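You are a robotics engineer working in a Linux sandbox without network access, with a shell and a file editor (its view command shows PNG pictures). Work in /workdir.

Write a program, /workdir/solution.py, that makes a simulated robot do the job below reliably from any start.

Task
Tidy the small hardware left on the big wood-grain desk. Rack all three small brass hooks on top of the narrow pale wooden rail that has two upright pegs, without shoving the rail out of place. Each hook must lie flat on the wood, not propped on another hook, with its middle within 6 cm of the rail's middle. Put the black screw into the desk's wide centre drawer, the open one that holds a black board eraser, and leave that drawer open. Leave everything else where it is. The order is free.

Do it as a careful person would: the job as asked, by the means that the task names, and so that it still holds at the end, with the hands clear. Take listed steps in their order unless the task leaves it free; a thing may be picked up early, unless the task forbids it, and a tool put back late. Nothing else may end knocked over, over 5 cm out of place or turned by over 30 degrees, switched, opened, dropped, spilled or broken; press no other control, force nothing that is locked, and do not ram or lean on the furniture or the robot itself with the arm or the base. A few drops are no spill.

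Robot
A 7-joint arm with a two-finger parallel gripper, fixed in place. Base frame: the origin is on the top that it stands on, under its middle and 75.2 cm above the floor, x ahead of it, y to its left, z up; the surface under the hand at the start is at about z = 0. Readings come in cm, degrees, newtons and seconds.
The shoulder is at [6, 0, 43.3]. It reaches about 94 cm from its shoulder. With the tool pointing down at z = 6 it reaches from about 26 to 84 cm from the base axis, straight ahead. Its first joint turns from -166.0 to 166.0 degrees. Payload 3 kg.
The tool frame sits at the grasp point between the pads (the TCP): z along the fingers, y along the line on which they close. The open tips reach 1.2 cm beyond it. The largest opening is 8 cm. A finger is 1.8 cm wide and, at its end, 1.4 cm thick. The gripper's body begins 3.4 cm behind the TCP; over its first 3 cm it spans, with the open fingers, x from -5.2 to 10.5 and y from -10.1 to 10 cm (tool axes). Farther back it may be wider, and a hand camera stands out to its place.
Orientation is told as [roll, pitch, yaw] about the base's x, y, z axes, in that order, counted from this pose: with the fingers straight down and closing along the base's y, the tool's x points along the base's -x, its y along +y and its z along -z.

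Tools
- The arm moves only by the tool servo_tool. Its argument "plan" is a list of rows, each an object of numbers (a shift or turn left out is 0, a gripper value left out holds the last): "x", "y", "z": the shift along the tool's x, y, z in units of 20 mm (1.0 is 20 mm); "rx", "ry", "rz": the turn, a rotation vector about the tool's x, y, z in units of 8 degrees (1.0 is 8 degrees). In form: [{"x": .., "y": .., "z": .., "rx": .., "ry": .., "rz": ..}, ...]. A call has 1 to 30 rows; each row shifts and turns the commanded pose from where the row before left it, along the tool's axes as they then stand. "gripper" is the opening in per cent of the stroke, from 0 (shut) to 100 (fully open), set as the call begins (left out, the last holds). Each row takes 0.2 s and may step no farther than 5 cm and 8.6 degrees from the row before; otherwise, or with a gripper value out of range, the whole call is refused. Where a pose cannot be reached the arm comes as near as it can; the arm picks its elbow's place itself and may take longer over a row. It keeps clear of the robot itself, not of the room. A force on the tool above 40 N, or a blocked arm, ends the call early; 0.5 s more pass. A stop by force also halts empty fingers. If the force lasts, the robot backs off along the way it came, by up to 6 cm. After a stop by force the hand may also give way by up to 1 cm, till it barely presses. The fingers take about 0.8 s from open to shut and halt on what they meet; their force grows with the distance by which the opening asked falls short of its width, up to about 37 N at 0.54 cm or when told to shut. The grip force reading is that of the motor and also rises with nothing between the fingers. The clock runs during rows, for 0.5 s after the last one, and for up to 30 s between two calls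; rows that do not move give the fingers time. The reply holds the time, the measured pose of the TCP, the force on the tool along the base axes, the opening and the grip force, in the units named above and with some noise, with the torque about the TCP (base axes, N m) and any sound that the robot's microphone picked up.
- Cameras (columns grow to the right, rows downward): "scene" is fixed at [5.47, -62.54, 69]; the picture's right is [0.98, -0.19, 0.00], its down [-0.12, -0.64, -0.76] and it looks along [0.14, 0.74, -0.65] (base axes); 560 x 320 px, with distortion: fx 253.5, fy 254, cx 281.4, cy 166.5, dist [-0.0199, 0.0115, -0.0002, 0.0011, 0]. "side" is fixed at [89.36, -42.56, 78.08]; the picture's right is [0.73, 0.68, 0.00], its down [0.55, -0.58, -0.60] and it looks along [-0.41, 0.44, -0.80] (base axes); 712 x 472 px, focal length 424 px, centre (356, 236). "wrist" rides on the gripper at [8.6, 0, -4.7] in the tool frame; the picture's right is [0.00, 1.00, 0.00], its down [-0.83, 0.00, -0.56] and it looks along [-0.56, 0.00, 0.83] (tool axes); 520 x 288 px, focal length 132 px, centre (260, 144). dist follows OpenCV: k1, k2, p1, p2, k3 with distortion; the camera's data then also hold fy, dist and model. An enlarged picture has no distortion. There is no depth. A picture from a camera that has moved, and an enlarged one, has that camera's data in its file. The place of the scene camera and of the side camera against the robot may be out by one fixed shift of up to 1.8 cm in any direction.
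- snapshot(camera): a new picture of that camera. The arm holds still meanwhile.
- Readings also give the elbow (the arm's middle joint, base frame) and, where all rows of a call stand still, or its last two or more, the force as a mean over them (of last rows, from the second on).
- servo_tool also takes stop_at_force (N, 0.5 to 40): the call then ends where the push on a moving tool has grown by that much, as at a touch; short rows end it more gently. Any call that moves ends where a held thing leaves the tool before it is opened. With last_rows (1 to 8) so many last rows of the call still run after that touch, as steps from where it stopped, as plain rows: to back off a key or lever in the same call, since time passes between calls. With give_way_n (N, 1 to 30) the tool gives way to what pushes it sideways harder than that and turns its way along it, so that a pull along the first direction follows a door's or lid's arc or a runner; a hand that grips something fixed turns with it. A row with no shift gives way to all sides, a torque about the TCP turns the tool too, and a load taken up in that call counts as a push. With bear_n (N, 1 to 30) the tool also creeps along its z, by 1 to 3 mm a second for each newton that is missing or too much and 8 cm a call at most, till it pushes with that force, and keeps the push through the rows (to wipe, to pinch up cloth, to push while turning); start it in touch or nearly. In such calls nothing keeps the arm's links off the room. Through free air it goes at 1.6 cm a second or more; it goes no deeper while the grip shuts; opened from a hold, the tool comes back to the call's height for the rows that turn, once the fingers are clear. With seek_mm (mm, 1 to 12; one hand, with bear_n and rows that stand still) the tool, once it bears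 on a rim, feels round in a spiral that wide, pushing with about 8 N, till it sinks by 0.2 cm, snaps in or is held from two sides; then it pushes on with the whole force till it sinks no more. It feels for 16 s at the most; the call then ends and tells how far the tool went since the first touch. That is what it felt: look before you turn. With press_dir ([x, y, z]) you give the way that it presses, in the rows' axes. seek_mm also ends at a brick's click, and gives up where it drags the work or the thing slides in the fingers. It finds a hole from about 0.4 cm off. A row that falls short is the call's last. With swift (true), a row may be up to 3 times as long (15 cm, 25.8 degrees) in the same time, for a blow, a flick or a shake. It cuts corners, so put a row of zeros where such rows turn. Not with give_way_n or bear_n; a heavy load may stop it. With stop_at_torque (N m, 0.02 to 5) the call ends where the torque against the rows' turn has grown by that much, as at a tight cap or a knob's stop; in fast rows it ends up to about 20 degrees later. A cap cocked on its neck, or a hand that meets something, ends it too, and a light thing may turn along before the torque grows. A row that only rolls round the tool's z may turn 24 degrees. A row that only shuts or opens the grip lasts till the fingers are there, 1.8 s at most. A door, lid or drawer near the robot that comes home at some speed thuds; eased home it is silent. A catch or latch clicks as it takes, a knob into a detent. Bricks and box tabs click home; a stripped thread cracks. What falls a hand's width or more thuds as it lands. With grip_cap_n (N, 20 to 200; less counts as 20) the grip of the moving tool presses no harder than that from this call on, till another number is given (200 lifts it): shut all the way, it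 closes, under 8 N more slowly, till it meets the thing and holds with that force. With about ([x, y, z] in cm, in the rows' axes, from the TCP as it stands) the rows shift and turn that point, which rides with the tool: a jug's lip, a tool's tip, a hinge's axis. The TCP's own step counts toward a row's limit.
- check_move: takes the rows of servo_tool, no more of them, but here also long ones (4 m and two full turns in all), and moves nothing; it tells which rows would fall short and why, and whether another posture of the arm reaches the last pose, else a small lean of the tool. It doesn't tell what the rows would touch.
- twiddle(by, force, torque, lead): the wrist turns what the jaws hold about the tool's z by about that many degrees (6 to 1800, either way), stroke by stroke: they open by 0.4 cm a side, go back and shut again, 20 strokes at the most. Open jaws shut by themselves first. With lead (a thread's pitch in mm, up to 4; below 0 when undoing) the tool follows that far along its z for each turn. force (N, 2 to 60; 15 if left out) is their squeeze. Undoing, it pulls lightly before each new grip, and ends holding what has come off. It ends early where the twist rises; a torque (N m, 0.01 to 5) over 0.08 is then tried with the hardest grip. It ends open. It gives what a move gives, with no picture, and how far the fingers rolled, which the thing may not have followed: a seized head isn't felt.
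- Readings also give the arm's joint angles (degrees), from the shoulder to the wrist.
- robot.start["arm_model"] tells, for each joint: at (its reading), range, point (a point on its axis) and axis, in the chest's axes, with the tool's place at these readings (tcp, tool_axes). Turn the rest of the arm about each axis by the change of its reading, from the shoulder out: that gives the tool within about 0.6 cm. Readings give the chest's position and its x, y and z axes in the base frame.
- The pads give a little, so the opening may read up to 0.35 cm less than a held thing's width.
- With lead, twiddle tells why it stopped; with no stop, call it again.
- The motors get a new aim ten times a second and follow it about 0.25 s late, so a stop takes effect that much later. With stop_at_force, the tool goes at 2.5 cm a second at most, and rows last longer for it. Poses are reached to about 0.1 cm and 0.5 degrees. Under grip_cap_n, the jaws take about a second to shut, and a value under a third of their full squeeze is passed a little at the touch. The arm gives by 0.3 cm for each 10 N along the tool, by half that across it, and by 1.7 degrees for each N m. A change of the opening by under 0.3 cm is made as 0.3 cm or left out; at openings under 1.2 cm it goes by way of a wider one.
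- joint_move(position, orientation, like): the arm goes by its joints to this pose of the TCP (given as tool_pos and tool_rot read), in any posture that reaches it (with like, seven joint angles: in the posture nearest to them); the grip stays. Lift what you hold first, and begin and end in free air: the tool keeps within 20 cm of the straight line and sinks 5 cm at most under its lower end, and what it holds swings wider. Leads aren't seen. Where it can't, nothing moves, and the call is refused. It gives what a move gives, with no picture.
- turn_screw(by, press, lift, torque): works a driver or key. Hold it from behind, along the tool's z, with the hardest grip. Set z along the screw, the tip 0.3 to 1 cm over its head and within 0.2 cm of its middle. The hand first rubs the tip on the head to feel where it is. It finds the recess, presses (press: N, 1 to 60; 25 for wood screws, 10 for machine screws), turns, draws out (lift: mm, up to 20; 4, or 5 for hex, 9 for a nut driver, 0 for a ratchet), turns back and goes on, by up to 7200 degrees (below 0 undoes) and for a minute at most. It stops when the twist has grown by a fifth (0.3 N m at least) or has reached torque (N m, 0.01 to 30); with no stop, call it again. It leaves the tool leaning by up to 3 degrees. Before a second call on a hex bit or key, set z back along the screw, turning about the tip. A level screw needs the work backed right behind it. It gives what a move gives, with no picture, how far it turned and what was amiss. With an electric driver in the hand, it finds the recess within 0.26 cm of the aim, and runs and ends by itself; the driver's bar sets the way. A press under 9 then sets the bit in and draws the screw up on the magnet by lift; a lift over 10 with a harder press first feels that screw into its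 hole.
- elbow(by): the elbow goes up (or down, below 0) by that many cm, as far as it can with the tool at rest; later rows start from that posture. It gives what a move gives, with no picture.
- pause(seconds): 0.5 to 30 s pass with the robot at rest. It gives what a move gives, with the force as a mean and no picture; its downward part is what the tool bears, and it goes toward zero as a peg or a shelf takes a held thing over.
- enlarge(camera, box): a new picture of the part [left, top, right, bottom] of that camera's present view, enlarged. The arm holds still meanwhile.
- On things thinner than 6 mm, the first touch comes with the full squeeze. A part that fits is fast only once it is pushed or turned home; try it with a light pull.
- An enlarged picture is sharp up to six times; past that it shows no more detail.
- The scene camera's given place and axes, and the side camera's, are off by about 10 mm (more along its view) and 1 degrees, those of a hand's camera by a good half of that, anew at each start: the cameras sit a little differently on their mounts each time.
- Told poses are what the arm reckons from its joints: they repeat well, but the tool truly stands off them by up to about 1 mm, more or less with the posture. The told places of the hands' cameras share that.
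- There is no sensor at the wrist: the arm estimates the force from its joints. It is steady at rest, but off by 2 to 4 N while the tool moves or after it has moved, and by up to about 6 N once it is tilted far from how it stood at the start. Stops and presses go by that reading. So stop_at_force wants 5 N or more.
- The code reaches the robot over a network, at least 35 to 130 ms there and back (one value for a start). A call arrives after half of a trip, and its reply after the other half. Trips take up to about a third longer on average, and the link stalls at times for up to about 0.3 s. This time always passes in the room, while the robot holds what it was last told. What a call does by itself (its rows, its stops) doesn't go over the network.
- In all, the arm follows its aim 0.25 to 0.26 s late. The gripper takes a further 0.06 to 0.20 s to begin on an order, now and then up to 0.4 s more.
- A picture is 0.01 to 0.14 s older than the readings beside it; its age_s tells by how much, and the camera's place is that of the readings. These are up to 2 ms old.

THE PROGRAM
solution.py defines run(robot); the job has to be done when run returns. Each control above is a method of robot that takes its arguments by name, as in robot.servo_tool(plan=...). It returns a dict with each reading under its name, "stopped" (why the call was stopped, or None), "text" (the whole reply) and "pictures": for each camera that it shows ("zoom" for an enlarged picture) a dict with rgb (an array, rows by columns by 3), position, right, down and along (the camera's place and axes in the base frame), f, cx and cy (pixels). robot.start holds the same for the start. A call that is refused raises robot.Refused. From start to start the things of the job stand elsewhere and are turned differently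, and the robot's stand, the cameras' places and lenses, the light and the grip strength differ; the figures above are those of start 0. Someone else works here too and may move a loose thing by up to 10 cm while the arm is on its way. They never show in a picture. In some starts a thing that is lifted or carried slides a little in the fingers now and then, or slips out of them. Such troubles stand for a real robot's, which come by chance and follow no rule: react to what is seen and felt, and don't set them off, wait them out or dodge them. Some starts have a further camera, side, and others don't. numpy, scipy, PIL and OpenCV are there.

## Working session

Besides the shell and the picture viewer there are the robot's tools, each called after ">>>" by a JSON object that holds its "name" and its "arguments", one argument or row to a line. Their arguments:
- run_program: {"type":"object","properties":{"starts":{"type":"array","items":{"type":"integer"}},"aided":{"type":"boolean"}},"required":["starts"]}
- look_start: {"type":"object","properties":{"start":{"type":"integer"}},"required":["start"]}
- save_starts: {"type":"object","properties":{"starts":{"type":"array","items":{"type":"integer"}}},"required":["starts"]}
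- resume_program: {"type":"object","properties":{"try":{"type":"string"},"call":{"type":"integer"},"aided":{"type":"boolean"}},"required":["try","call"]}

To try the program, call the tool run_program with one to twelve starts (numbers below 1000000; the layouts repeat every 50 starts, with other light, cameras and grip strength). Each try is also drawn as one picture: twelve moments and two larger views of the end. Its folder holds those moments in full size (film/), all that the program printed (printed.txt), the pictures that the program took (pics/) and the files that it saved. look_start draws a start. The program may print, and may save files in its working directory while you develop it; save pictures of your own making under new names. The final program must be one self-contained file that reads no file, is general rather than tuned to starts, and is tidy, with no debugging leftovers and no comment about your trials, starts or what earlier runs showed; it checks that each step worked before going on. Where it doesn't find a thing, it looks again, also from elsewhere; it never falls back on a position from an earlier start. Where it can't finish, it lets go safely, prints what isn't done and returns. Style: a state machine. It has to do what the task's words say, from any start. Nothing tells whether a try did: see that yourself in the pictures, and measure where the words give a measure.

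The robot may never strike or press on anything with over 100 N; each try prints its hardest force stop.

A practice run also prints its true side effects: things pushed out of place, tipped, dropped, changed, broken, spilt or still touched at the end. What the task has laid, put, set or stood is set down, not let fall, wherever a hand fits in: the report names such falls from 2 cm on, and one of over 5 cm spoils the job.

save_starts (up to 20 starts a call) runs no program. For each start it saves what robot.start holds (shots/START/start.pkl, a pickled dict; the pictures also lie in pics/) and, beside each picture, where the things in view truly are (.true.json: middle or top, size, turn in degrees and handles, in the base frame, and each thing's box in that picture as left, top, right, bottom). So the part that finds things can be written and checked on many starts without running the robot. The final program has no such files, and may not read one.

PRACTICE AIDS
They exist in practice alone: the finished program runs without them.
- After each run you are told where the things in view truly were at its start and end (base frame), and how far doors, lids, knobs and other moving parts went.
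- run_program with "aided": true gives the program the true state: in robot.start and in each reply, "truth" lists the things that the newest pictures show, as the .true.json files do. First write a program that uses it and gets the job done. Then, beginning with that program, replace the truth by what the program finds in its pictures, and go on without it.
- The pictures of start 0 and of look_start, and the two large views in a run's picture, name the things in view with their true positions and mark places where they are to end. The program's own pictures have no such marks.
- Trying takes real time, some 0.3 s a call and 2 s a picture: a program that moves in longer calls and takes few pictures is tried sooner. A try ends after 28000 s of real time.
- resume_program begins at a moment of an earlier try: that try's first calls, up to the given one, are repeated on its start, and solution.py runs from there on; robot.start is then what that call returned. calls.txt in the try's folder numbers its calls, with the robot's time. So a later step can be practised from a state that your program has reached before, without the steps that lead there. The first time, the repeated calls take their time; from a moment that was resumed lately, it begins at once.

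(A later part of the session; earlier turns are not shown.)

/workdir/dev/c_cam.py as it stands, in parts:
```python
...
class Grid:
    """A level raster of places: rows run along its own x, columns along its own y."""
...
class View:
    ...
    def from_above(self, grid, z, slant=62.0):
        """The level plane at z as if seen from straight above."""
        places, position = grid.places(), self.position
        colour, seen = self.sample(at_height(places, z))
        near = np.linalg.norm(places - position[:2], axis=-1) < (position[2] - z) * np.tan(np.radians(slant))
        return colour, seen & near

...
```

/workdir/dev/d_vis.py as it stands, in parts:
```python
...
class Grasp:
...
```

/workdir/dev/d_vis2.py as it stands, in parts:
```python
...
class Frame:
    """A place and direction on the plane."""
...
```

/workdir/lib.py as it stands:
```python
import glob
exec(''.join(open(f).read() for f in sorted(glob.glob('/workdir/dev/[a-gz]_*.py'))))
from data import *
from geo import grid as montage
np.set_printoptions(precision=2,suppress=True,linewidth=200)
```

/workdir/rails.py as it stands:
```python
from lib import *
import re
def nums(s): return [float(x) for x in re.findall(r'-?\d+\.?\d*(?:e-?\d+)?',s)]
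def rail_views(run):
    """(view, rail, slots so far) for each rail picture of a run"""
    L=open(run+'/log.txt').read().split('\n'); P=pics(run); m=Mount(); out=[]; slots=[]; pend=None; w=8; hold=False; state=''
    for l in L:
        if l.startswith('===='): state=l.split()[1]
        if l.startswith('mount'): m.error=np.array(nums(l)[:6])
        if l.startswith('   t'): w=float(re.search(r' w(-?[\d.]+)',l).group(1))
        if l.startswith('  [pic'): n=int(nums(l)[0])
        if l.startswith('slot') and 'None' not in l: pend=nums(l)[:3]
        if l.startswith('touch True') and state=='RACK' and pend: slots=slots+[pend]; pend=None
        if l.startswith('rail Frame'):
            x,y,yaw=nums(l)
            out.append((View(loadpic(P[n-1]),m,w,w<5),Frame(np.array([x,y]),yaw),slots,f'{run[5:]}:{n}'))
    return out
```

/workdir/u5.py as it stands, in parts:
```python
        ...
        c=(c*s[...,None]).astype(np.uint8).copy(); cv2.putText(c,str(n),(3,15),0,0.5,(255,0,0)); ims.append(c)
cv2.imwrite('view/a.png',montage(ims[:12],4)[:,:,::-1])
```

>>> {"name": "run_program", "arguments": {
  "starts": [4,33,38,19,23,10,15,28]
}}

```text
start 4: the program ran to its end; ended at 221 s after 133 calls; force stops 0; side effects: none; picture: runs/009_start4/film.png
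truly, at the start (base frame, cm): cup hook middle [76.0, 46.0, 0.2], turned 40.0 degrees; dowel rail middle [60.0, 37.9, 1.5], turned -101.0 degrees; cup hook middle [52.0, 50.2, 0.2], turned -79.0 degrees; cup hook middle [41.8, 39.1, 0.2], turned -84.0 degrees; cabinet screw middle [16.3, 29.6, 0.5], turned 102.0 degrees; center drawer top [24.7, 53.0, -8.7], turned -135.0 degrees; center drawer middle [26.4, 51.4, -8.2], slid to 24.0 (shut 0.0, open 30.0); board eraser middle [33.2, 64.3, -7.2], turned -127.0 degrees
truly, at the end (base frame, cm): cup hook middle [59.9, 37.6, 3.2], turned 169.0 degrees; dowel rail middle [60.0, 37.9, 1.5], turned -101.0 degrees; cup hook middle [59.2, 34.4, 3.2], turned 169.0 degrees; cup hook middle [60.8, 40.9, 3.2], turned 169.0 degrees; cabinet screw middle [19.4, 58.7, -8.2], turned 134.0 degrees; center drawer top [24.7, 53.0, -8.7], turned -135.0 degrees; board eraser middle [33.2, 64.3, -7.2], turned -127.0 degrees; center drawer middle [26.4, 51.4, -8.2], slid to 24.0 (shut 0.0, open 30.0)
truly, parts that move: center drawer slides from 0 (shut) to 300 (open) mm: 240 at the start, 240 to 240 on the way, 240 at the end; left rail dowel slides from 0 (shut) to 12 (open) mm: 0 at the start, 0 to 0 on the way, 0 at the end; right rail dowel slides from 0 (shut) to 12 (open) mm: 0 at the start, 0 to 0 on the way, 0 at the end; right top drawer slides from 0 (shut) to 380 (open) mm: 98 at the start, 98 to 98 on the way, 98 at the end; right middle drawer slides from 0 (shut) to 380 (open) mm: 165 at the start, 165 to 165 on the way, 165 at the end; left top drawer slides from 0 (shut) to 380 (open) mm: 78 at the start, 78 to 78 on the way, 78 at the end
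Done: three hooks on the rail, the screw in the drawer.
FIND_DRAW:1 SURVEY:1 CHOOSE:7 LOCATE:4 PICK:4 STOW:1 CHECK_DRA:2 CHECK_RAI:4 RACK:3 slips 0 real 486

start 33: the program ran to its end; ended at 239 s after 141 calls; force stops 0; side effects: none; picture: runs/009_start33/film.png
truly, at the start (base frame, cm): cup hook middle [37.6, -4.5, 0.2], turned 161.0 degrees; dowel rail middle [33.6, 41.8, 1.5], turned -105.0 degrees; cup hook middle [44.4, 35.1, 0.2], turned 52.0 degrees; cup hook middle [65.5, 45.5, 0.2], turned 70.0 degrees; cabinet screw middle [86.0, 27.4, 0.5], turned -8.0 degrees; center drawer top [81.3, -10.6, -8.7], turned 45.0 degrees; right rail dowel middle [31.6, 34.0, 3.6], slid to 0.0 (shut 0.0, open 1.2); left rail dowel middle [35.6, 49.5, 3.6], slid to 0.0 (shut 0.0, open 1.2); AAA battery middle [33.3, 6.3, 0.5], turned 45.0 degrees
truly, at the end (base frame, cm): cup hook middle [32.6, 38.4, 3.2], turned 165.0 degrees; dowel rail middle [33.6, 41.8, 1.5], turned -105.0 degrees; cup hook middle [34.3, 45.2, 3.2], turned 165.0 degrees; cup hook middle [33.5, 41.8, 3.2], turned 165.0 degrees; cabinet screw middle [74.5, -30.1, -8.2], turned -45.0 degrees; center drawer top [81.3, -10.6, -8.7], turned 45.0 degrees; center drawer middle [79.7, -9.0, -8.2], slid to 24.01 (shut 0.0, open 30.0); board eraser middle [72.8, -21.9, -7.2], turned 53.0 degrees
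truly, parts that move: right rail dowel slides from 0 (shut) to 12 (open) mm: 0 at the start, 0 to 0 on the way, 0 at the end; left rail dowel slides from 0 (shut) to 12 (open) mm: 0 at the start, 0 to 0 on the way, 0 at the end; center drawer slides from 0 (shut) to 300 (open) mm: 240 at the start, 240 to 240.1 on the way, 240.1 at the end; right top drawer slides from 0 (shut) to 380 (open) mm: 98 at the start, 98 to 98 on the way, 98 at the end; right middle drawer slides from 0 (shut) to 380 (open) mm: 165 at the start, 165 to 165 on the way, 165 at the end; left top drawer slides from 0 (shut) to 380 (open) mm: 78 at the start, 78 to 78 on the way, 78 at the end
Done: three hooks on the rail, the screw in the drawer.
FIND_DRAW:1 SURVEY:1 CHOOSE:7 LOCATE:4 PICK:4 STOW:1 CHECK_DRA:2 CHECK_RAI:4 RACK:3 slips 0 real 520

start 38: the program ran to its end; ended at 240 s after 144 calls; force stops 1, the hardest at 40 N; side effects: none; picture: runs/009_start38/film.png
truly, at the start (base frame, cm): cup hook middle [32.0, -20.0, 0.2], turned 163.0 degrees; dowel rail middle [27.8, 0.7, 1.5], turned 159.0 degrees; cup hook middle [44.6, 0.7, 0.2], turned -115.0 degrees; cup hook middle [47.3, 27.8, 0.2], turned -110.0 degrees; cabinet screw middle [44.2, 36.3, 0.5], turned -19.0 degrees; center drawer top [65.0, -20.0, -8.7], turned 90.0 degrees; left rail dowel middle [35.3, -2.1, 3.6], slid to 0.0 (shut 0.0, open 1.2); AAA battery middle [38.0, -23.3, 0.5], turned 90.0 degrees; right rail dowel middle [20.3, 3.5, 3.6], slid to 0.0 (shut 0.0, open 1.2); center drawer middle [62.7, -20.0, -8.2], slid to 24.0 (shut 0.0, open 30.0)
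truly, at the end (base frame, cm): cup hook middle [28.6, 0.0, 3.2], turned -110.0 degrees; dowel rail middle [27.8, 0.7, 1.5], turned 159.0 degrees; cup hook middle [25.6, 1.1, 3.2], turned -113.0 degrees; cup hook middle [31.8, -0.8, 3.2], turned -110.0 degrees; cabinet screw middle [70.2, -17.6, -8.3], turned -19.0 degrees; center drawer top [65.0, -20.0, -8.7], turned 90.0 degrees; center drawer middle [62.7, -20.0, -8.2], slid to 24.0 (shut 0.0, open 30.0); board eraser middle [67.0, -34.0, -7.2], turned 98.0 degrees
truly, parts that move: left rail dowel slides from 0 (shut) to 12 (open) mm: 0 at the start, 0 to 0 on the way, 0 at the end; right rail dowel slides from 0 (shut) to 12 (open) mm: 0 at the start, 0 to 0 on the way, 0 at the end; center drawer slides from 0 (shut) to 300 (open) mm: 240 at the start, 240 to 240 on the way, 240 at the end; right top drawer slides from 0 (shut) to 380 (open) mm: 98 at the start, 98 to 98 on the way, 98 at the end; right middle drawer slides from 0 (shut) to 380 (open) mm: 165 at the start, 165 to 165 on the way, 165 at the end
Done: three hooks on the rail, the screw in the drawer.
FIND_DRAW:1 SURVEY:1 CHOOSE:7 LOCATE:4 PICK:4 STOW:1 CHECK_DRA:2 CHECK_RAI:4 RACK:3 slips 0 real 484

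start 19: the program ran to its end; ended at 223 s after 138 calls; force stops 1, the hardest at 40 N; side effects: none; picture: runs/009_start19/film.png
truly, at the start (base frame, cm): cup hook middle [88.6, 11.9, 0.2], turned 20.0 degrees; dowel rail middle [65.9, -14.7, 1.5], turned 115.0 degrees; cup hook middle [58.3, 3.2, 0.2], turned 115.0 degrees; cup hook middle [39.1, -5.0, 0.2], turned 117.0 degrees; cabinet screw middle [48.8, -9.4, 0.5], turned -97.0 degrees; center drawer top [55.0, 25.0, -8.7], turned -180.0 degrees; right rail dowel middle [62.5, -7.4, 3.6], slid to 0.0 (shut 0.0, open 1.2); left rail dowel middle [69.3, -22.0, 3.6], slid to 0.0 (shut 0.0, open 1.2)
truly, at the end (base frame, cm): cup hook middle [65.9, -14.9, 3.2], turned -156.0 degrees; dowel rail middle [66.0, -14.9, 1.5], turned 115.0 degrees; cup hook middle [64.5, -11.7, 3.2], turned -155.0 degrees; cabinet screw middle [55.7, 32.6, -8.2], turned -90.0 degrees; center drawer top [55.0, 25.0, -8.7], turned -180.0 degrees; board eraser middle [69.0, 27.0, -7.2], turned -172.0 degrees; center drawer middle [55.0, 22.7, -8.2], slid to 24.0 (shut 0.0, open 30.0)
truly, parts that move: right rail dowel slides from 0 (shut) to 12 (open) mm: 0 at the start, 0 to 0 on the way, 0 at the end; left rail dowel slides from 0 (shut) to 12 (open) mm: 0 at the start, 0 to 0 on the way, 0 at the end; center drawer slides from 0 (shut) to 300 (open) mm: 240 at the start, 240 to 240 on the way, 240 at the end; left top drawer slides from 0 (shut) to 380 (open) mm: 78 at the start, 78 to 78 on the way, 78 at the end; right top drawer slides from 0 (shut) to 380 (open) mm: 98 at the start, 98 to 98 on the way, 98 at the end; left middle drawer slides from 0 (shut) to 380 (open) mm: 170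 at the start, 170 to 170 on the way, 170 at the end
Done: three hooks on the rail, the screw in the drawer.
FIND_DRAW:1 SURVEY:1 CHOOSE:7 LOCATE:4 PICK:4 STOW:1 CHECK_DRA:2 CHECK_RAI:4 RACK:3 slips 0 real 480

start 23: the program ran to its end; ended at 226 s after 137 calls; force stops 0; side effects: none; picture: runs/009_start23/film.png
truly, at the start (base frame, cm): cup hook middle [37.6, 33.6, 0.2], turned 115.0 degrees; dowel rail middle [6.4, 38.9, 1.5], turned 180.0 degrees; cup hook middle [32.9, 43.7, 0.2], turned -92.0 degrees; cup hook middle [32.8, 60.8, 0.2], turned -83.0 degrees; cabinet screw middle [21.3, 81.3, 0.5], turned 166.0 degrees; center drawer top [45.0, 40.0, -8.7], turned 90.0 degrees; left rail dowel middle [14.4, 38.9, 3.6], slid to 0.0 (shut 0.0, open 1.2); AAA battery middle [26.2, 18.0, 0.5], turned 90.0 degrees; center drawer middle [42.7, 40.0, -8.2], slid to 24.0 (shut 0.0, open 30.0); board eraser middle [47.0, 26.0, -7.2], turned 98.0 degrees; right rail dowel middle [-1.6, 38.9, 3.6], slid to 0.0 (shut 0.0, open 1.2)
truly, at the end (base frame, cm): cup hook middle [9.7, 38.9, 3.2], turned -91.0 degrees; dowel rail middle [6.4, 38.9, 1.5], turned 180.0 degrees; cup hook middle [6.5, 39.0, 3.2], turned -90.0 degrees; cup hook middle [3.0, 39.0, 3.2], turned -90.0 degrees; cabinet screw middle [49.3, 42.4, -8.2], turned 71.0 degrees; center drawer top [45.0, 40.0, -8.7], turned 90.0 degrees; center drawer middle [42.7, 40.0, -8.2], slid to 24.0 (shut 0.0, open 30.0); board eraser middle [47.0, 26.0, -7.2], turned 98.0 degrees
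truly, parts that move: left rail dowel slides from 0 (shut) to 12 (open) mm: 0 at the start, 0 to 0 on the way, 0 at the end; center drawer slides from 0 (shut) to 300 (open) mm: 240 at the start, 240 to 240 on the way, 240 at the end; right rail dowel slides from 0 (shut) to 12 (open) mm: 0 at the start, 0 to 0 on the way, 0 at the end; right top drawer slides from 0 (shut) to 380 (open) mm: 98 at the start, 98 to 98 on the way, 98 at the end; right middle drawer slides from 0 (shut) to 380 (open) mm: 165 at the start, 165 to 165 on the way, 165 at the end
Done: three hooks on the rail, the screw in the drawer.
FIND_DRAW:1 SURVEY:1 CHOOSE:7 LOCATE:4 PICK:4 STOW:1 CHECK_DRA:2 CHECK_RAI:4 RACK:3 slips 0 real 455

start 10: the program ran to its end; ended at 532 s after 318 calls; force stops 0; side effects: none; picture: runs/009_start10/film.png
truly, at the start (base frame, cm): cup hook middle [28.9, 10.9, 0.2], turned -180.0 degrees; dowel rail middle [21.7, 27.9, 1.5], turned 64.0 degrees; cup hook middle [33.3, 34.5, 0.2], turned -36.0 degrees; cup hook middle [37.7, 58.9, 0.2], turned 62.0 degrees; cabinet screw middle [43.2, 68.6, 0.5], turned 65.0 degrees; center drawer top [60.0, 15.0, -8.7], turned 90.0 degrees; right rail dowel middle [25.2, 35.1, 3.6], slid to 0.0 (shut 0.0, open 1.2); left rail dowel middle [18.2, 20.7, 3.6], slid to 0.0 (shut 0.0, open 1.2)
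truly, at the end (base frame, cm): cup hook middle [20.4, 26.2, 3.6], turned 157.0 degrees; dowel rail middle [21.7, 27.9, 1.5], turned 64.0 degrees; cup hook middle [20.0, 26.3, 3.2], turned 153.0 degrees; cup hook middle [22.2, 28.8, 3.2], turned 154.0 degrees; cabinet screw middle [70.6, 15.3, -8.3], turned 0.0 degrees; center drawer top [60.0, 15.0, -8.7], turned 90.0 degrees; center drawer middle [57.7, 15.0, -8.2], slid to 24.0 (shut 0.0, open 30.0); board eraser middle [62.0, 1.0, -7.2], turned 98.0 degrees
truly, parts that move: right rail dowel slides from 0 (shut) to 12 (open) mm: 0 at the start, 0 to 0 on the way, 0 at the end; left rail dowel slides from 0 (shut) to 12 (open) mm: 0 at the start, 0 to 0 on the way, 0 at the end; right top drawer slides from 0 (shut) to 380 (open) mm: 98 at the start, 98 to 98 on the way, 98 at the end; right middle drawer slides from 0 (shut) to 380 (open) mm: 165 at the start, 165 to 165 on the way, 165 at the end; center drawer slides from 0 (shut) to 300 (open) mm: 240 at the start, 240 to 240 on the way, 240 at the end; left top drawer slides from 0 (shut) to 380 (open) mm: 78 at the start, 78 to 78 on the way, 78 at the end
Not done: 2 of the three hooks not seen racked on the rail.
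FIND_DRAW:2 SURVEY:6 CHOOSE:10 LOCATE:4 PICK:4 STOW:1 CHECK_DRA:5 CHECK_RAI:4 RACK:3 slips 0 real 1125

start 15: the program ran to its end; ended at 242 s after 139 calls; force stops 0; side effects: none; picture: runs/009_start15/film.png
truly, at the start (base frame, cm): cup hook middle [72.7, 30.0, 0.2], turned 104.0 degrees; dowel rail middle [38.2, 4.8, 1.5], turned 174.0 degrees; cup hook middle [43.9, 12.7, 0.2], turned 43.0 degrees; cup hook middle [21.8, 43.5, 0.2], turned -35.0 degrees; cabinet screw middle [8.0, 43.9, 0.5], turned 72.0 degrees; center drawer top [40.0, 65.0, -8.7], turned 180.0 degrees; left rail dowel middle [46.2, 3.9, 3.6], slid to 0.0 (shut 0.0, open 1.2); AAA battery middle [62.0, 24.4, 0.5], turned 180.0 degrees; right rail dowel middle [30.2, 5.7, 3.6], slid to 0.0 (shut 0.0, open 1.2)
truly, at the end (base frame, cm): cup hook middle [35.2, 5.2, 3.2], turned 84.0 degrees; dowel rail middle [38.3, 4.8, 1.5], turned 174.0 degrees; cup hook middle [38.3, 4.7, 3.2], turned 83.0 degrees; cup hook middle [41.8, 4.3, 3.2], turned 84.0 degrees; cabinet screw middle [28.3, 69.3, -8.2], turned -110.0 degrees; center drawer top [40.0, 65.0, -8.7], turned 180.0 degrees; center drawer middle [40.0, 62.7, -8.2], slid to 24.0 (shut 0.0, open 30.0); board eraser middle [54.0, 67.0, -7.2], turned -172.0 degrees
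truly, parts that move: left rail dowel slides from 0 (shut) to 12 (open) mm: 0 at the start, 0 to 0 on the way, 0 at the end; right rail dowel slides from 0 (shut) to 12 (open) mm: 0 at the start, 0 to 0 on the way, 0 at the end; center drawer slides from 0 (shut) to 300 (open) mm: 240 at the start, 240 to 240 on the way, 240 at the end; right top drawer slides from 0 (shut) to 380 (open) mm: 98 at the start, 98 to 98 on the way, 98 at the end; right middle drawer slides from 0 (shut) to 380 (open) mm: 165 at the start, 165 to 165 on the way, 165 at the end; left top drawer slides from 0 (shut) to 380 (open) mm: 78 at the start, 78 to 78 on the way, 78 at the end; left middle drawer slides from 0 (shut) to 380 (open) mm: 170 at the start, 170 to 170 on the way, 170 at the end
Done: three hooks on the rail, the screw in the drawer.
FIND_DRAW:1 SURVEY:1 CHOOSE:7 LOCATE:4 PICK:4 STOW:1 CHECK_DRA:2 CHECK_RAI:4 RACK:3 slips 0 real 487

start 28: the program ran to its end; ended at 223 s after 136 calls; force stops 0; side effects: none; picture: runs/009_start28/film.png
truly, at the start (base frame, cm): cup hook middle [75.4, -4.2, 0.2], turned 118.0 degrees; dowel rail middle [56.6, -0.1, 1.5], turned 2.0 degrees; cup hook middle [56.1, 11.3, 0.2], turned 149.0 degrees; cup hook middle [28.9, 23.3, 0.2], turned -168.0 degrees; cabinet screw middle [43.1, -8.7, 0.5], turned -69.0 degrees; center drawer top [70.0, 35.0, -8.7], turned 180.0 degrees; left rail dowel middle [48.6, -0.4, 3.6], slid to 0.0 (shut 0.0, open 1.2); right rail dowel middle [64.6, 0.1, 3.6], slid to 0.0 (shut 0.0, open 1.2); AAA battery middle [79.5, 8.0, 0.5], turned 180.0 degrees
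truly, at the end (base frame, cm): cup hook middle [56.8, -0.2, 3.2], turned -89.0 degrees; dowel rail middle [56.6, -0.1, 1.5], turned 2.0 degrees; cup hook middle [53.1, -0.2, 3.2], turned -88.0 degrees; cup hook middle [60.3, -0.1, 3.2], turned -88.0 degrees; cabinet screw middle [61.1, 42.3, -8.2], turned -90.0 degrees; center drawer top [70.0, 35.0, -8.7], turned 180.0 degrees; center drawer middle [70.0, 32.6, -8.2], slid to 24.0 (shut 0.0, open 30.0); board eraser middle [84.0, 37.0, -7.2], turned -172.0 degrees; AAA battery middle [79.5, 8.0, 0.5], turned 180.0 degrees
truly, parts that move: left rail dowel slides from 0 (shut) to 12 (open) mm: 0 at the start, 0 to 0 on the way, 0 at the end; right rail dowel slides from 0 (shut) to 12 (open) mm: 0 at the start, 0 to 0 on the way, 0 at the end; center drawer slides from 0 (shut) to 300 (open) mm: 240 at the start, 240 to 240 on the way, 240 at the end; right top drawer slides from 0 (shut) to 380 (open) mm: 98 at the start, 98 to 98 on the way, 98 at the end; right middle drawer slides from 0 (shut) to 380 (open) mm: 165 at the start, 165 to 165 on the way, 165 at the end
Done: three hooks on the rail, the screw in the drawer.
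FIND_DRAW:1 SURVEY:1 CHOOSE:7 LOCATE:4 PICK:4 STOW:1 CHECK_DRA:2 CHECK_RAI:4 RACK:3 slips 0 real 463
```

```bash
cd /workdir; cat > lg.sh <<'E'
#!/bin/bash
grep -n "====\|^rail F\|^parts\|^found.*\[(\|^clutter\|^slot\|^stow\|^touch\|ERROR\|pic\|SLIP\|^drawer\|limit at" runs/$1/log.txt | sed 's/Grasp(point=//; s/Frame(xy=//; s/clock //; s/  */ /g' | cut -c1-${2:-200}
E
chmod +x lg.sh; ./lg.sh 009_start10 | grep -v "pic" | head -75; ./lg.sh 009_start19 | tail -9;  ./lg.sh 009_start19 | grep limit; ./lg.sh 009_start38 | grep limit
```

```text
1:==== FIND_DRAWER 0
21:drawer None
22:==== FIND_DRAWER 16
42:drawer Drawer(edge=([55.12, 15.26]), yaw=(0.37869015219298974)), length=(19.499999999999996), eraser=Block(frame=Frame(xy=([61.82, 1.78]), yaw=8.508747100830078), half=([2.51, 5.87]), top=-5.7, bot
43:==== SURVEY 32
84:drawer Drawer(edge=([55.27, 14.76]), yaw=(0.25982130754213206)), length=(19.749999999999996), eraser=Block(frame=Frame(xy=([62.02, 1.51]), yaw=8.024972915649414), half=([2.53, 5.94]), top=-5.7, bot
90:rail ([21.7 , 27.98]), yaw=(63.88689859649415))
92:parts [('screw', ([43.1 , 68.79]), 65, 0.0, 0.96), ('hook', ([28.88, 11.13]), 180, 0.0, 0.9), ('hook', ([37.64, 58.99]), 61, 0.0, 0.87), ('hook', ([33.19, 34.77]), 324, 0.0, 0.85)]
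93:==== CHOOSE 71
94:==== LOCATE 71
102:found 0.0 [('screw', ([43.23, 68.65]), 65, 1, 0.85)]
105:clutter 8 hold ((0, 0), closing=90, width=0.85, cost=0.0, skew=0), 0, 15, (2.4000000000000004), ([43.23, 68.65, 1.44, 65.41, 6.24, 13.64]))
106:==== PICK 87
113:touch True [-0.02 -0.04 -0.02] early 0.00
118:==== STOW 101
121:stow (([15.5, -0. ]), 15, ([70.77, 14.83, -7.26, 0.26, 15. , 0.07]))
133:touch True [-0.02 0.05 0.27] early 0.00
138:==== CHECK_DRAWER 128
143:found -8.7 [('screw', ([70.61, 15.39]), -1, 1, 1.0)]
144:==== CHOOSE 130
145:==== CHECK_RAIL 130
152:rail ([21.69, 27.98]), yaw=(63.88767577170735))
155:==== CHOOSE 136
156:==== LOCATE 136
161:found 0.0 [('hook', ([33.2 , 34.48]), 325, 1, 1.0)]
164:clutter 0 hold ((-1.3, 0), closing=90, width=0.35, cost=0.0, skew=0.0), 180, 0, (2.1500000000000004), ([ 32.14, 35.23, 1.25, 504.72, -0. , 0. ]))
165:==== PICK 138
172:touch True [ 0.03 0.01 -0.01] early 0.00
177:==== RACK 152
183:rail ([21.69, 28. ]), yaw=(63.89087853292435))
187:slot (([-2.36, -0. ]), (90.0), -30, ([ 21.82, 25.31, 4.53, 333.89, -26.94, 13.2 ]))
194:touch True [-0.04 -0. -0.01] early 0.00
199:==== CHECK_RAIL 170
205:rail ([21.84, 27.97]), yaw=(63.93360716135948))
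206:found 3.0 [('hook', ([20.25, 26.24]), 154, 1, 0.78)]
208:==== CHOOSE 172
209:==== LOCATE 172
214:found 0.0 [('hook', ([29.08, 10.94]), 180, 1, 0.99)]
217:clutter 17 hold ((-1.3, 0), closing=90, width=0.35, cost=0.0, skew=0.0), 180, 0, (2.1500000000000004), ([ 30.38, 10.94, 1.25, 360.08, 0. , 0. ]))
218:==== PICK 175
225:touch True [-0.03 0.12 0.02] early 0.00
230:==== RACK 189
236:rail ([21.7 , 28.06]), yaw=(63.92248539664485))
240:slot (([-2.36, -0. ]), (90.0), -30, ([ 21.83, 25.38, 4.53, 333.92, -26.95, 13.19]))
247:touch True [ 0.1 -0.03 0.17] early 0.00
252:==== CHECK_RAIL 210
258:rail ([21.82, 27.97]), yaw=(63.928420188667076))
259:found 3.0 [('hook', ([20.41, 26.29]), 158, 1, 0.79)]
261:==== CHOOSE 211
262:==== LOCATE 211
270:found 0.0 [('hook', ([37.81, 58.92]), 62, 1, 1.0)]
273:clutter 0 hold ((-1.3, 0), closing=90, width=0.35, cost=0.0, skew=0.0), 0, 0, (2.1500000000000004), ([37.21, 57.77, 1.25, 62.37, 0. , 0. ]))
274:==== PICK 217
281:touch True [ 0.02 0. -0.01] early 0.00
286:==== RACK 230
292:rail ([21.71, 27.99]), yaw=(63.91563480209139))
293:found 3.0 [('hook', ([20.24, 26.25]), 156, 1, 0.75)]
296:slot (([ 0.88, -0. ]), (90.0), 0, ([ 23.26, 28.21, 4.25, 153.92, -0. , 0. ]))
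303:touch True [0.06 0.06 0.02] early 0.00
308:==== CHECK_RAIL 246
314:rail ([21.71, 28.02]), yaw=(63.91672045570313))
315:found 3.0 [('hook', ([22.15, 28.78]), 156, 1, 0.72)]
317:==== CHOOSE 248
318:==== SURVEY 248
365:rail ([21.72, 28.02]), yaw=(63.92623939044201))
366:found 3.0 [('hook', ([20.27, 26.29]), 157, 1, 0.73), ('hook', ([22.18, 28.81]), 156, 1, 0.72)]
367:parts [('screw', ([70.61, 15.39]), -1, -8.7, 1.0), ('hook', ([20.27, 26.29]), 157, 3.0, 0.73), ('hook', ([22.18, 28.81]), 156, 3.0, 0.72)]
368:==== CHECK_DRAWER 290
376:found -8.7 [('screw', ([70.58, 15.4 ]), -1, 1, 1.0)]
377:==== CHOOSE 311
378:==== SURVEY 311
437:rail ([21.7, 28. ]), yaw=(63.894476290514866))
438:found 3.0 [('hook', ([20.32, 26.23]), 157, 1, 0.7)]
439:parts [('screw', ([70.58, 15.4 ]), -1, -8.7, 1.0), ('screw', ([54.94, -1.94]), 90, 0.0, 0.93), ('screw', ([54.87, 4.45]), 90, 0.0, 0.86), ('screw', ([ 54.94, -23.96]), 90, 0.0, 0.84), ('hook', ([2
440:==== CHECK_DRAWER 357
285:==== CHECK_RAIL 214
289: [pic 27]
291:rail ([ 66.01, -14.8 ]), yaw=(114.9013581111198))
292:found 3.0 [('hook', ([ 64.55, -11.57]), 206, 1, 0.99), ('hook', ([ 65.96, -14.81]), 205, 1, 0.97), ('hook', ([ 67.28, -18.06]), 385, 1, 0.96)]
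294:==== CHOOSE 216
295:==== CHECK_DRAWER 216
302: [pic 28]
303:found -8.7 [('screw', ([55.68, 32.8 ]), 90, 1, 1.0)]
304:==== CHOOSE 220
202: t154.9 [ 39.83 -6. 1.26 117.6 0.22 0.23] w1.82 F [0.3 0.1 0.9] q [ -10 42 -2 153 -6 -15 -123] {'gripper': 0} stopped in row 1: the force on the tool passed its limit at 40 N (the readings are fro
156: t140.4 [45.32 1.97 1.47 65.3 0.17 0.36] w1.47 F [ 1.5 -0.6 0.6] q [ 1 42 -5 143 -34 -7 -34] {'gripper': 0} stopped in row 1: the force on the tool passed its limit at 40 N (the readings are from 
```

```bash
cd /workdir; sed -n '199,206p' runs/009_start19/log.txt | cut -c1-120;  sed -n '153,160p' runs/009_start38/log.txt | cut -c1-120; python - <<'E'
import glob,re
from rails import nums
D=[]
for f in glob.glob('runs/009*/log.txt'):
    L=open(f).read().split('\n')
    for i,l in enumerate(L):
        if l.startswith('touch') and "'gripper': 0}" in L[i+1]:
            z=[nums(L[j])[3] for j in (i-1,i+1,i+2)]; D.append((round(nums(l)[2],2),round(z[1]-z[0],2),round(z[2]-z[0],2)))
print(D)
E
cat > u3.py <<'E'
from rails import *
import sys
want=sys.argv[1:]
ims=[]
for r in sorted({w.split(':')[0] for w in want}):
  for v,rail,slots,tag in rail_views('runs/'+r):
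    if tag in want:
        g=Grid(rail.xy,(8,3.6),0.04,rail.yaw)
        c,seen=v.from_above(g,3.17)
        ims+=[c.astype(np.uint8).transpose(1,0,2)]+[np.repeat((e(c,g.cell)*seen*255).astype(np.uint8).T[...,None],3,2) for e in (line_evidence,brass_evidence)]
cv2.imwrite('view/a.png',montage(ims,3)[:,:,::-1])
E
./lg.sh 009_start10 | grep -B1 "rail (" | grep pic | head -8 | tr '\n' ' '
```

```text
   t150.6 [ 39.88  -6.     1.94 117.1    0.04   0.13] w2.20 F [0.2 0.2 0.3] q [ -10   41   -2  153   -5  -14 -123]   
   t154.1 [ 39.88  -6.     1.25 117.6    0.04   0.13] w2.20 F [-0.2  0.5  0.8] q [  -9   42   -2  152   -6  -15 -123] {'
touch True [0.02 0.03 0.  ] early 0.00
   t154.9 [ 39.83  -6.     1.26 117.6    0.22   0.23] w1.82 F [0.3 0.1 0.9] q [ -10   42   -2  153   -6  -15 -123] {'gri
   t156.1 [ 39.83  -6.     1.25 117.6    0.22   0.23] w0.23 F [0.2 0.1 0.9] q [ -10   42   -2  153   -6  -15 -123] {'gri
   t157.2 [ 39.83  -6.     1.25 117.6    0.22   0.23] w0.23 F [0.2 0.1 0.9] q [ -10   42   -2  153   -6  -15 -123]   
go [ 39.83  -6.     8.61 117.6    0.22   0.23]
   t158.8 [ 39.82  -6.04   8.66 117.6    0.22   0.23] w0.23 F [1.  0.3 0.2] q [ -11   25   -1  160   -8   -6 -122]   
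   t136.1 [45.29  1.98  1.86 65.1  -0.08 -0.18] w2.18 F [-0.9 -1.   0.7] q [  2  42  -5 144 -33  -6 -34]   
   t139.3 [45.37  1.95  1.28 65.1   0.22  0.23] w2.18 F [-0.6 -1.3  1.7] q [  2  43  -6 143 -33  -7 -34] {'stop_at_force
touch True [0.06 0.02 0.03] early 0.00
   t140.4 [45.32  1.97  1.47 65.3   0.17  0.36] w1.47 F [ 1.5 -0.6  0.6] q [  1  42  -5 143 -34  -7 -34] {'gripper': 0} 
   t141.8 [45.35  1.99  1.3  65.3   0.08  0.41] w0.25 F [ 0.8 -0.8  0.6] q [  1  43  -5 143 -34  -7 -34] {'gripper': 0} 
   t142.9 [45.35  1.99  1.3  65.3   0.08  0.41] w0.25 F [ 0.7 -0.7  0.6] q [  1  43  -5 143 -34  -7 -34]   
go [45.35  1.99  8.05 65.3   0.08  0.41]
   t144.5 [45.36  1.95  8.11 65.3   0.08  0.41] w0.25 F [-1.1 -0.7 -0.8] q [ -7  29   3 150 -34   2 -36]   
[(-0.02, 0.02, 0.02), (-0.02, 0.0, 0.0), (0.01, 0.0, 0.0), (-0.02, 0.0, 0.0), (0.07, -0.01, -0.01), (0.03, 0.19, 0.02), (0.03, 0.0, 0.0), (0.04, 0.0, 0.0), (-0.04, -0.01, -0.01), (0.0, -0.01, -0.01), (-0.03, 0.0, 0.0), (-0.02, 0.0, 0.0), (0.03, 0.0, 0.0), (0.02, 0.0, 0.0), (0.0, 0.01, 0.0), (0.05, 0.01, 0.01), (-0.02, 0.0, 0.0), (-0.02, 0.01, 0.01), (-0.01, 0.0, 0.0), (-0.04, 0.0, 0.0), (0.01, 0.05, 0.05), (0.02, 0.0, 0.0), (0.01, 0.0, 0.0), (0.02, -0.01, -0.01), (0.0, 0.0, 0.0), (0.02, 0.0, 0.0), (0.02, 0.01, 0.01), (0.01, 0.0, 0.0), (-0.02, 0.0, 0.0), (-0.01, 0.0, 0.0), (0.02, 0.01, 0.01), (-0.01, 0.0, 0.0)]
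88: [pic 20] 150: [pic 24] 181: [pic 26] 203: [pic 27] 234: [pic 29] 256: [pic 30] 290: [pic 32] 312: [pic 33] 
```

```bash
cd /workdir && ls && wc -l dev/*.py && cat dev/a_head.py dev/b_geom.py dev/c_cam.py
```

```text
build.py
data.py
deskmap.py
dev
ed.py
geo.py
lg.sh
lib.py
mont.py
mounts.pkl
pics
rails.py
reach.py
runs
shots
solution.py
start0
summ.py
t1.py
t10.py
t11.py
t12.py
t13.py
t14.py
t15.py
t2.py
t3.py
t4.py
t5.py
t6.py
t7.py
t8.py
t9.py
t_cal.py
u1.py
u2.py
u3.py
u4.py
u5.py
u6.py
view
   19 dev/a_head.py
   82 dev/b_geom.py
  200 dev/c_cam.py
  155 dev/d_vis.py
  204 dev/d_vis2.py
  246 dev/e_plan.py
  205 dev/f_arm.py
  441 dev/g_job.py
   39 dev/p2.py
   76 dev/probe3.py
   37 dev/probe4.py
   47 dev/probe_lib.py
   25 dev/z_dev.py
 1776 total
"""Rack three brass hooks on the peg rail and put the black screw into the open drawer.

Lengths are in cm and angles in degrees, in the base frame; the desk top is z = 0.
A tool pose is the vector [x, y, z, yaw, lean_x, lean_y]: the hand camera looks toward yaw,
and the fingers lean from straight down toward (lean_x, lean_y).
"""
import contextlib
import functools
import heapq
import itertools
from collections import Counter
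from dataclasses import dataclass, replace
from enum import Enum, auto

import cv2
import numpy as np
from scipy import ndimage, optimize
from scipy.spatial.transform import Rotation

# ---------------------------------------------------------------------------- geometry

TOOL_DOWN = np.diag([-1.0, 1.0, -1.0])
SHOULDER = np.array([6.0, 0.0, 43.3])


def unit(angle):
    """The horizontal unit vector(s) at this angle."""
    a = np.radians(angle)
    return np.stack([np.cos(a), np.sin(a)], axis=-1)


def angle_of(v):
    v = np.asarray(v)
    return np.degrees(np.arctan2(v[..., 1], v[..., 0]))


def wrap(angle, low=-180.0, period=360.0):
    return (angle - low) % period + low


def turned(points, angle):
    """Plane points turned about the origin."""
    c, s = unit(angle)
    return np.asarray(points, float) @ np.array([[c, s], [-s, c]])


def at_height(points, z):
    points = np.asarray(points, float)
    return np.concatenate([points, np.broadcast_to(z, points.shape[:-1])[..., None]], axis=-1)


def distances(first, second):
    """From each of the first points (rows) to each of the second (columns)."""
    return np.linalg.norm(first[:, None] - second[None], axis=-1)


def radius(p):
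    """Distance from the arm's first axis."""
    return np.linalg.norm(np.asarray(p)[..., :2] - SHOULDER[:2], axis=-1)


def azimuth(p):
    return angle_of(np.asarray(p)[..., :2] - SHOULDER[:2])


def within_radii(p, low, high):
    return SHOULDER[:2] + unit(azimuth(p)) * np.clip(radius(p), low, high)


def spin_of(pose):
    """The tool's yaw against the arm's direction, which the last joint has to supply."""
    return wrap(pose[..., 3] - azimuth(pose), -135.0)


def alike(first, second):
    """Whether two poses are much the same."""
    return (np.linalg.norm(first[:3] - second[:3]) < 0.8 and abs(wrap(first[3] - second[3])) < 8
            and np.linalg.norm(first[4:] - second[4:]) < 4)


def make_pose(xy, z, yaw, pitch=0.0):
    """A pose whose fingers lean by pitch toward yaw, so that they close along a level line."""
    return np.array([xy[0], xy[1], z, yaw, *(pitch * unit(yaw))])


def axes_of(pose):
    """The tool's axes, as matrix columns, for one pose or many."""
    pose = np.asarray(pose, float)
    zero = np.zeros(pose.shape[:-1])
    lean = Rotation.from_rotvec(np.stack([pose[..., 5], -pose[..., 4], zero], -1), degrees=True)
    yaw = Rotation.from_rotvec(np.stack([zero, zero, pose[..., 3]], -1), degrees=True)
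    return (lean * yaw).as_matrix() @ TOOL_DOWN


def pose_from(position, axes):
    fingers = axes[:, 2]
    lean = unit(angle_of(fingers)) * np.degrees(np.arccos(np.clip(-fingers[2], -1, 1)))
    upright = Rotation.from_rotvec([-lean[1], lean[0], 0], degrees=True).as_matrix() @ axes
    return np.array([*position, angle_of(-upright[:, 0]), *lean])


# ---------------------------------------------------------------------------- the hand and its camera

LENS = np.array([8.6, 0.0, -4.7])
LENS_AXES = np.array([[0.0, -0.829, -0.559], [1.0, 0.0, 0.0], [0.0, -0.559, 0.829]])
TIP = 1.25          # how far the fingertips reach beyond the tool's point
PAD_HALF = 0.9      # half a finger's width
FULL_OPENING = 8.0
HAND_BOXES = [      # (low corner, high corner) in tool axes
    ((-3.2, -10.3, -10.2), (3.2, 10.3, -3.4)),      # body
    ((-5.3, -2.0, -8.5), (0.0, 2.0, -3.4)),         # block behind the fingers
    ((0.0, -2.2, -9.5), (11.2, 2.2, -3.6)),         # camera on its stalk
    ((-5.0, -10.0, -20.0), (5.0, 5.0, -10.2)),      # wrist
]
HELD_BOX = ((-3.2, -1.2, 0.3), (3.2, 1.2, 1.7))     # room for a part between the fingertips


def finger_boxes(opening):
    gap = opening / 2
    boxes = []
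    for half, thick, low, high in ((PAD_HALF, 1.45, -0.7, TIP), (1.0, 2.0, -2.1, -0.7), (1.1, 2.7, -3.4, -2.1)):
        boxes.append(((-half, gap, low), (half, gap + thick, high)))
        boxes.append(((-half, -gap - thick, low), (half, -gap, high)))
    return boxes


def corners(box):
    return np.array(list(itertools.product(*zip(*box))))


def lens_pose(xy, z, yaw, pitch):
    """The tool pose that puts the camera at this place."""
    pose = make_pose(xy, z, yaw, pitch)
    pose[:3] -= axes_of(pose) @ LENS
    return pose


class Mount:
    """How the camera truly sits against its told place: a shift and a turn in its own axes."""

    def __init__(self):
        self.error = np.zeros(6)

    def correct(self, position, axes, error=None):
        error = self.error if error is None else error
        return position + axes @ error[:3], axes @ Rotation.from_rotvec(error[3:], degrees=True).as_matrix()


class Grid:
    """A level raster of places: rows run along its own x, columns along its own y."""

    def __init__(self, centre, half, cell, angle=0.0):
        self.centre, self.cell, self.angle = np.asarray(centre[:2], float), cell, angle
        self.middle = np.round(np.broadcast_to(half, 2) / cell).astype(int)
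        self.shape = tuple(2 * self.middle + 1)

    def place(self, index):
        return self.centre + turned((np.asarray(index) - self.middle) * self.cell, self.angle)

    def index(self, xy):
        return turned(np.asarray(xy)[..., :2] - self.centre, -self.angle) / self.cell + self.middle

    def places(self):
        return self.place(np.moveaxis(np.indices(self.shape), 0, -1))


class View:
    """One picture of the hand camera, with the geometry to measure in it."""

    def __init__(self, picture, mount, opening=FULL_OPENING, holding=False):
        self.rgb = np.ascontiguousarray(picture["rgb"])
        self.f = picture["f"]
        self.centre = np.array([picture["cx"], picture["cy"]]) - 0.5
        self.told = (np.array(picture["position"], float),
                     np.column_stack([picture[k] for k in ("right", "down", "along")]))
        self.mount = mount
        self.hand = finger_boxes(opening) + HAND_BOXES[:1] + [HELD_BOX] * holding
        self.tool_axes = self.told[1] @ LENS_AXES.T
        self.tool_position = self.told[0] - self.tool_axes @ LENS

    @property
    def position(self):
        return self.mount.correct(*self.told)[0]

    def pixels(self, points):
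        position, axes = self.mount.correct(*self.told)
        local = (points - position) @ axes
        return self.centre + self.f * local[..., :2] / np.maximum(local[..., 2:], 1e-2)

    def on_plane(self, pixels, z, error=None):
        position, axes = self.mount.correct(*self.told, error)
        rays = at_height((pixels - self.centre) / self.f, 1.0) @ axes.T
        return (position + rays * ((z - position[2]) / rays[..., 2:]))[..., :2]

    def unblocked(self, margin):
        """The pixels that the hand, grown by a margin, leaves free."""
        mask = np.full(self.rgb.shape[:2], 255, np.uint8)
        for low, high in self.hand:
            box = corners((np.array(low) - margin, np.array(high) + margin))
            outline = self.pixels(self.tool_position + box @ self.tool_axes.T)
            cv2.fillConvexPoly(mask, cv2.convexHull(np.clip(outline, -2e4, 2e4).astype(np.int32)), 0)
        return mask

    def sample(self, points, margin=0.5):
        """The colours seen at a 2-D array of points, and which of the points are in sight."""
        where = np.clip(self.pixels(points), -99, 9999).astype(np.float32)
        colour = cv2.remap(self.rgb, where, None, cv2.INTER_LINEAR, borderMode=cv2.BORDER_REPLICATE)
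        seen = cv2.remap(self.unblocked(margin), where, None, cv2.INTER_LINEAR) == 255
        return colour.astype(np.float32), seen

    def from_above(self, grid, z, slant=62.0):
        """The level plane at z as if seen from straight above."""
        places, position = grid.places(), self.position
        colour, seen = self.sample(at_height(places, z))
        near = np.linalg.norm(places - position[:2], axis=-1) < (position[2] - z) * np.tan(np.radians(slant))
        return colour, seen & near

    def footprint(self, z, slant=62.0):
        """The middle and the half size of the part of the plane at z that the picture shows."""
        height, width = self.rgb.shape[:2]
        border = np.array(list(itertools.product(np.linspace(0, width, 9), np.linspace(0, height, 9))))
        position, axes = self.mount.correct(*self.told)
        rays = at_height((border - self.centre) / self.f, 1.0) @ axes.T
        drop = np.maximum(-rays[:, 2:], np.linalg.norm(rays[:, :2], axis=1, keepdims=True) / np.tan(np.radians(slant)))
        places = position[:2] + rays[:, :2] / drop * (position[2] - z)
        return (places.max(0) + places.min(0)) / 2, (places.max(0) - places.min(0)) / 2


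def blur(image, sigma):
    return cv2.GaussianBlur(image, (0, 0), sigma)


def brightness(colour):
    return np.log(colour.mean(axis=-1) + 6.0)


def yellowness(colour):
    return np.log((colour[..., 0] + colour[..., 1] + 16.0) / (2 * colour[..., 2] + 16.0))


def redness(colour):
    return np.log((colour[..., 0] + 8.0) / (colour[..., 1] + 8.0))


def grain_ties(views, slack):
    """Marks of the desk's grain that two views share: (view, view, pixels in one, pixels in the other)."""
    grid = Grid((35.0, 0.0), (75.0, 100.0), 0.3)
    patch, search = 10, int(slack / grid.cell) + 1
    edge = patch + search
    maps = []
    for view in views:
        colour, seen = view.from_above(grid, 0.0, slant=55.0)
        light = brightness(colour)
        desk_like = (yellowness(blur(colour, 1.5)) < 0.55) & (blur(light, 4.0) > 4.0)
        usable = cv2.erode((seen & desk_like).astype(np.uint8), np.ones((2 * patch + 1,) * 2, np.uint8))
        usable[:edge], usable[-edge:], usable[:, :edge], usable[:, -edge:] = 0, 0, 0, 0
        maps.append((blur(light, 0.9) - blur(light, 4.0), usable))
    ties = []
    for i, j in itertools.combinations(range(len(views)), 2):
        (first, first_usable), (second, second_usable) = maps[i], maps[j]
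        shared = first_usable & second_usable
        marks = cv2.goodFeaturesToTrack(first, 40, 0.1, 12, mask=shared, blockSize=9) if shared.any() else None
        pairs = []
        for c, r in [] if marks is None else marks[:, 0].astype(int):
            score = cv2.matchTemplate(second[r - edge:r + edge + 1, c - edge:c + edge + 1],
                                      first[r - patch:r + patch + 1, c - patch:c + patch + 1], cv2.TM_CCOEFF_NORMED)
            a, b = np.unravel_index(score.argmax(), score.shape)
            if score[a, b] < 0.75 or min(a, b) == 0 or max(a, b) == 2 * search:
                continue
            near = score[a - 1:a + 2, b - 1:b + 2].astype(float)
            slope = np.array([near[2, 1] - near[0, 1], near[1, 2] - near[1, 0]]) / 2
            cross = (near[2, 2] + near[0, 0] - near[0, 2] - near[2, 0]) / 4
            curve = np.array([[near[2, 1] + near[0, 1] - 2 * near[1, 1], cross],
                              [cross, near[1, 2] + near[1, 0] - 2 * near[1, 1]]])
            if np.linalg.eigvalsh(curve)[1] < -0.01:
                pairs.append([(r, c), np.array([r + a, c + b]) - search - np.linalg.solve(curve, slope)])
        if pairs:
            places = at_height(grid.place(np.array(pairs)), 0.0)
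            ties.append((views[i], views[j], views[i].pixels(places[:, 0]), views[j].pixels(places[:, 1])))
    return ties


def calibrate(mount, views):
    """Set the mount so that all views agree on where the desk's grain lies; returns how many ties do."""
    agreeing = 0
    for slack, scales in ((4.0, (1.0, 0.3)), (1.2, (0.1,))):
        ties = grain_ties(views, slack)
        if not ties:
            break

        def misfit(error):
            gaps = [a.on_plane(pa, 0.0, error) - b.on_plane(pb, 0.0, error) for a, b, pa, pb in ties]
            return np.concatenate([np.concatenate(gaps).ravel(), 0.05 * error])

        for scale in scales:
            fit = optimize.least_squares(misfit, mount.error, loss="cauchy", f_scale=scale)
            mount.error = fit.x
        agreeing = int((np.linalg.norm(fit.fun[:-6].reshape(-1, 2), axis=1) < 0.25).sum())
    return agreeing
```

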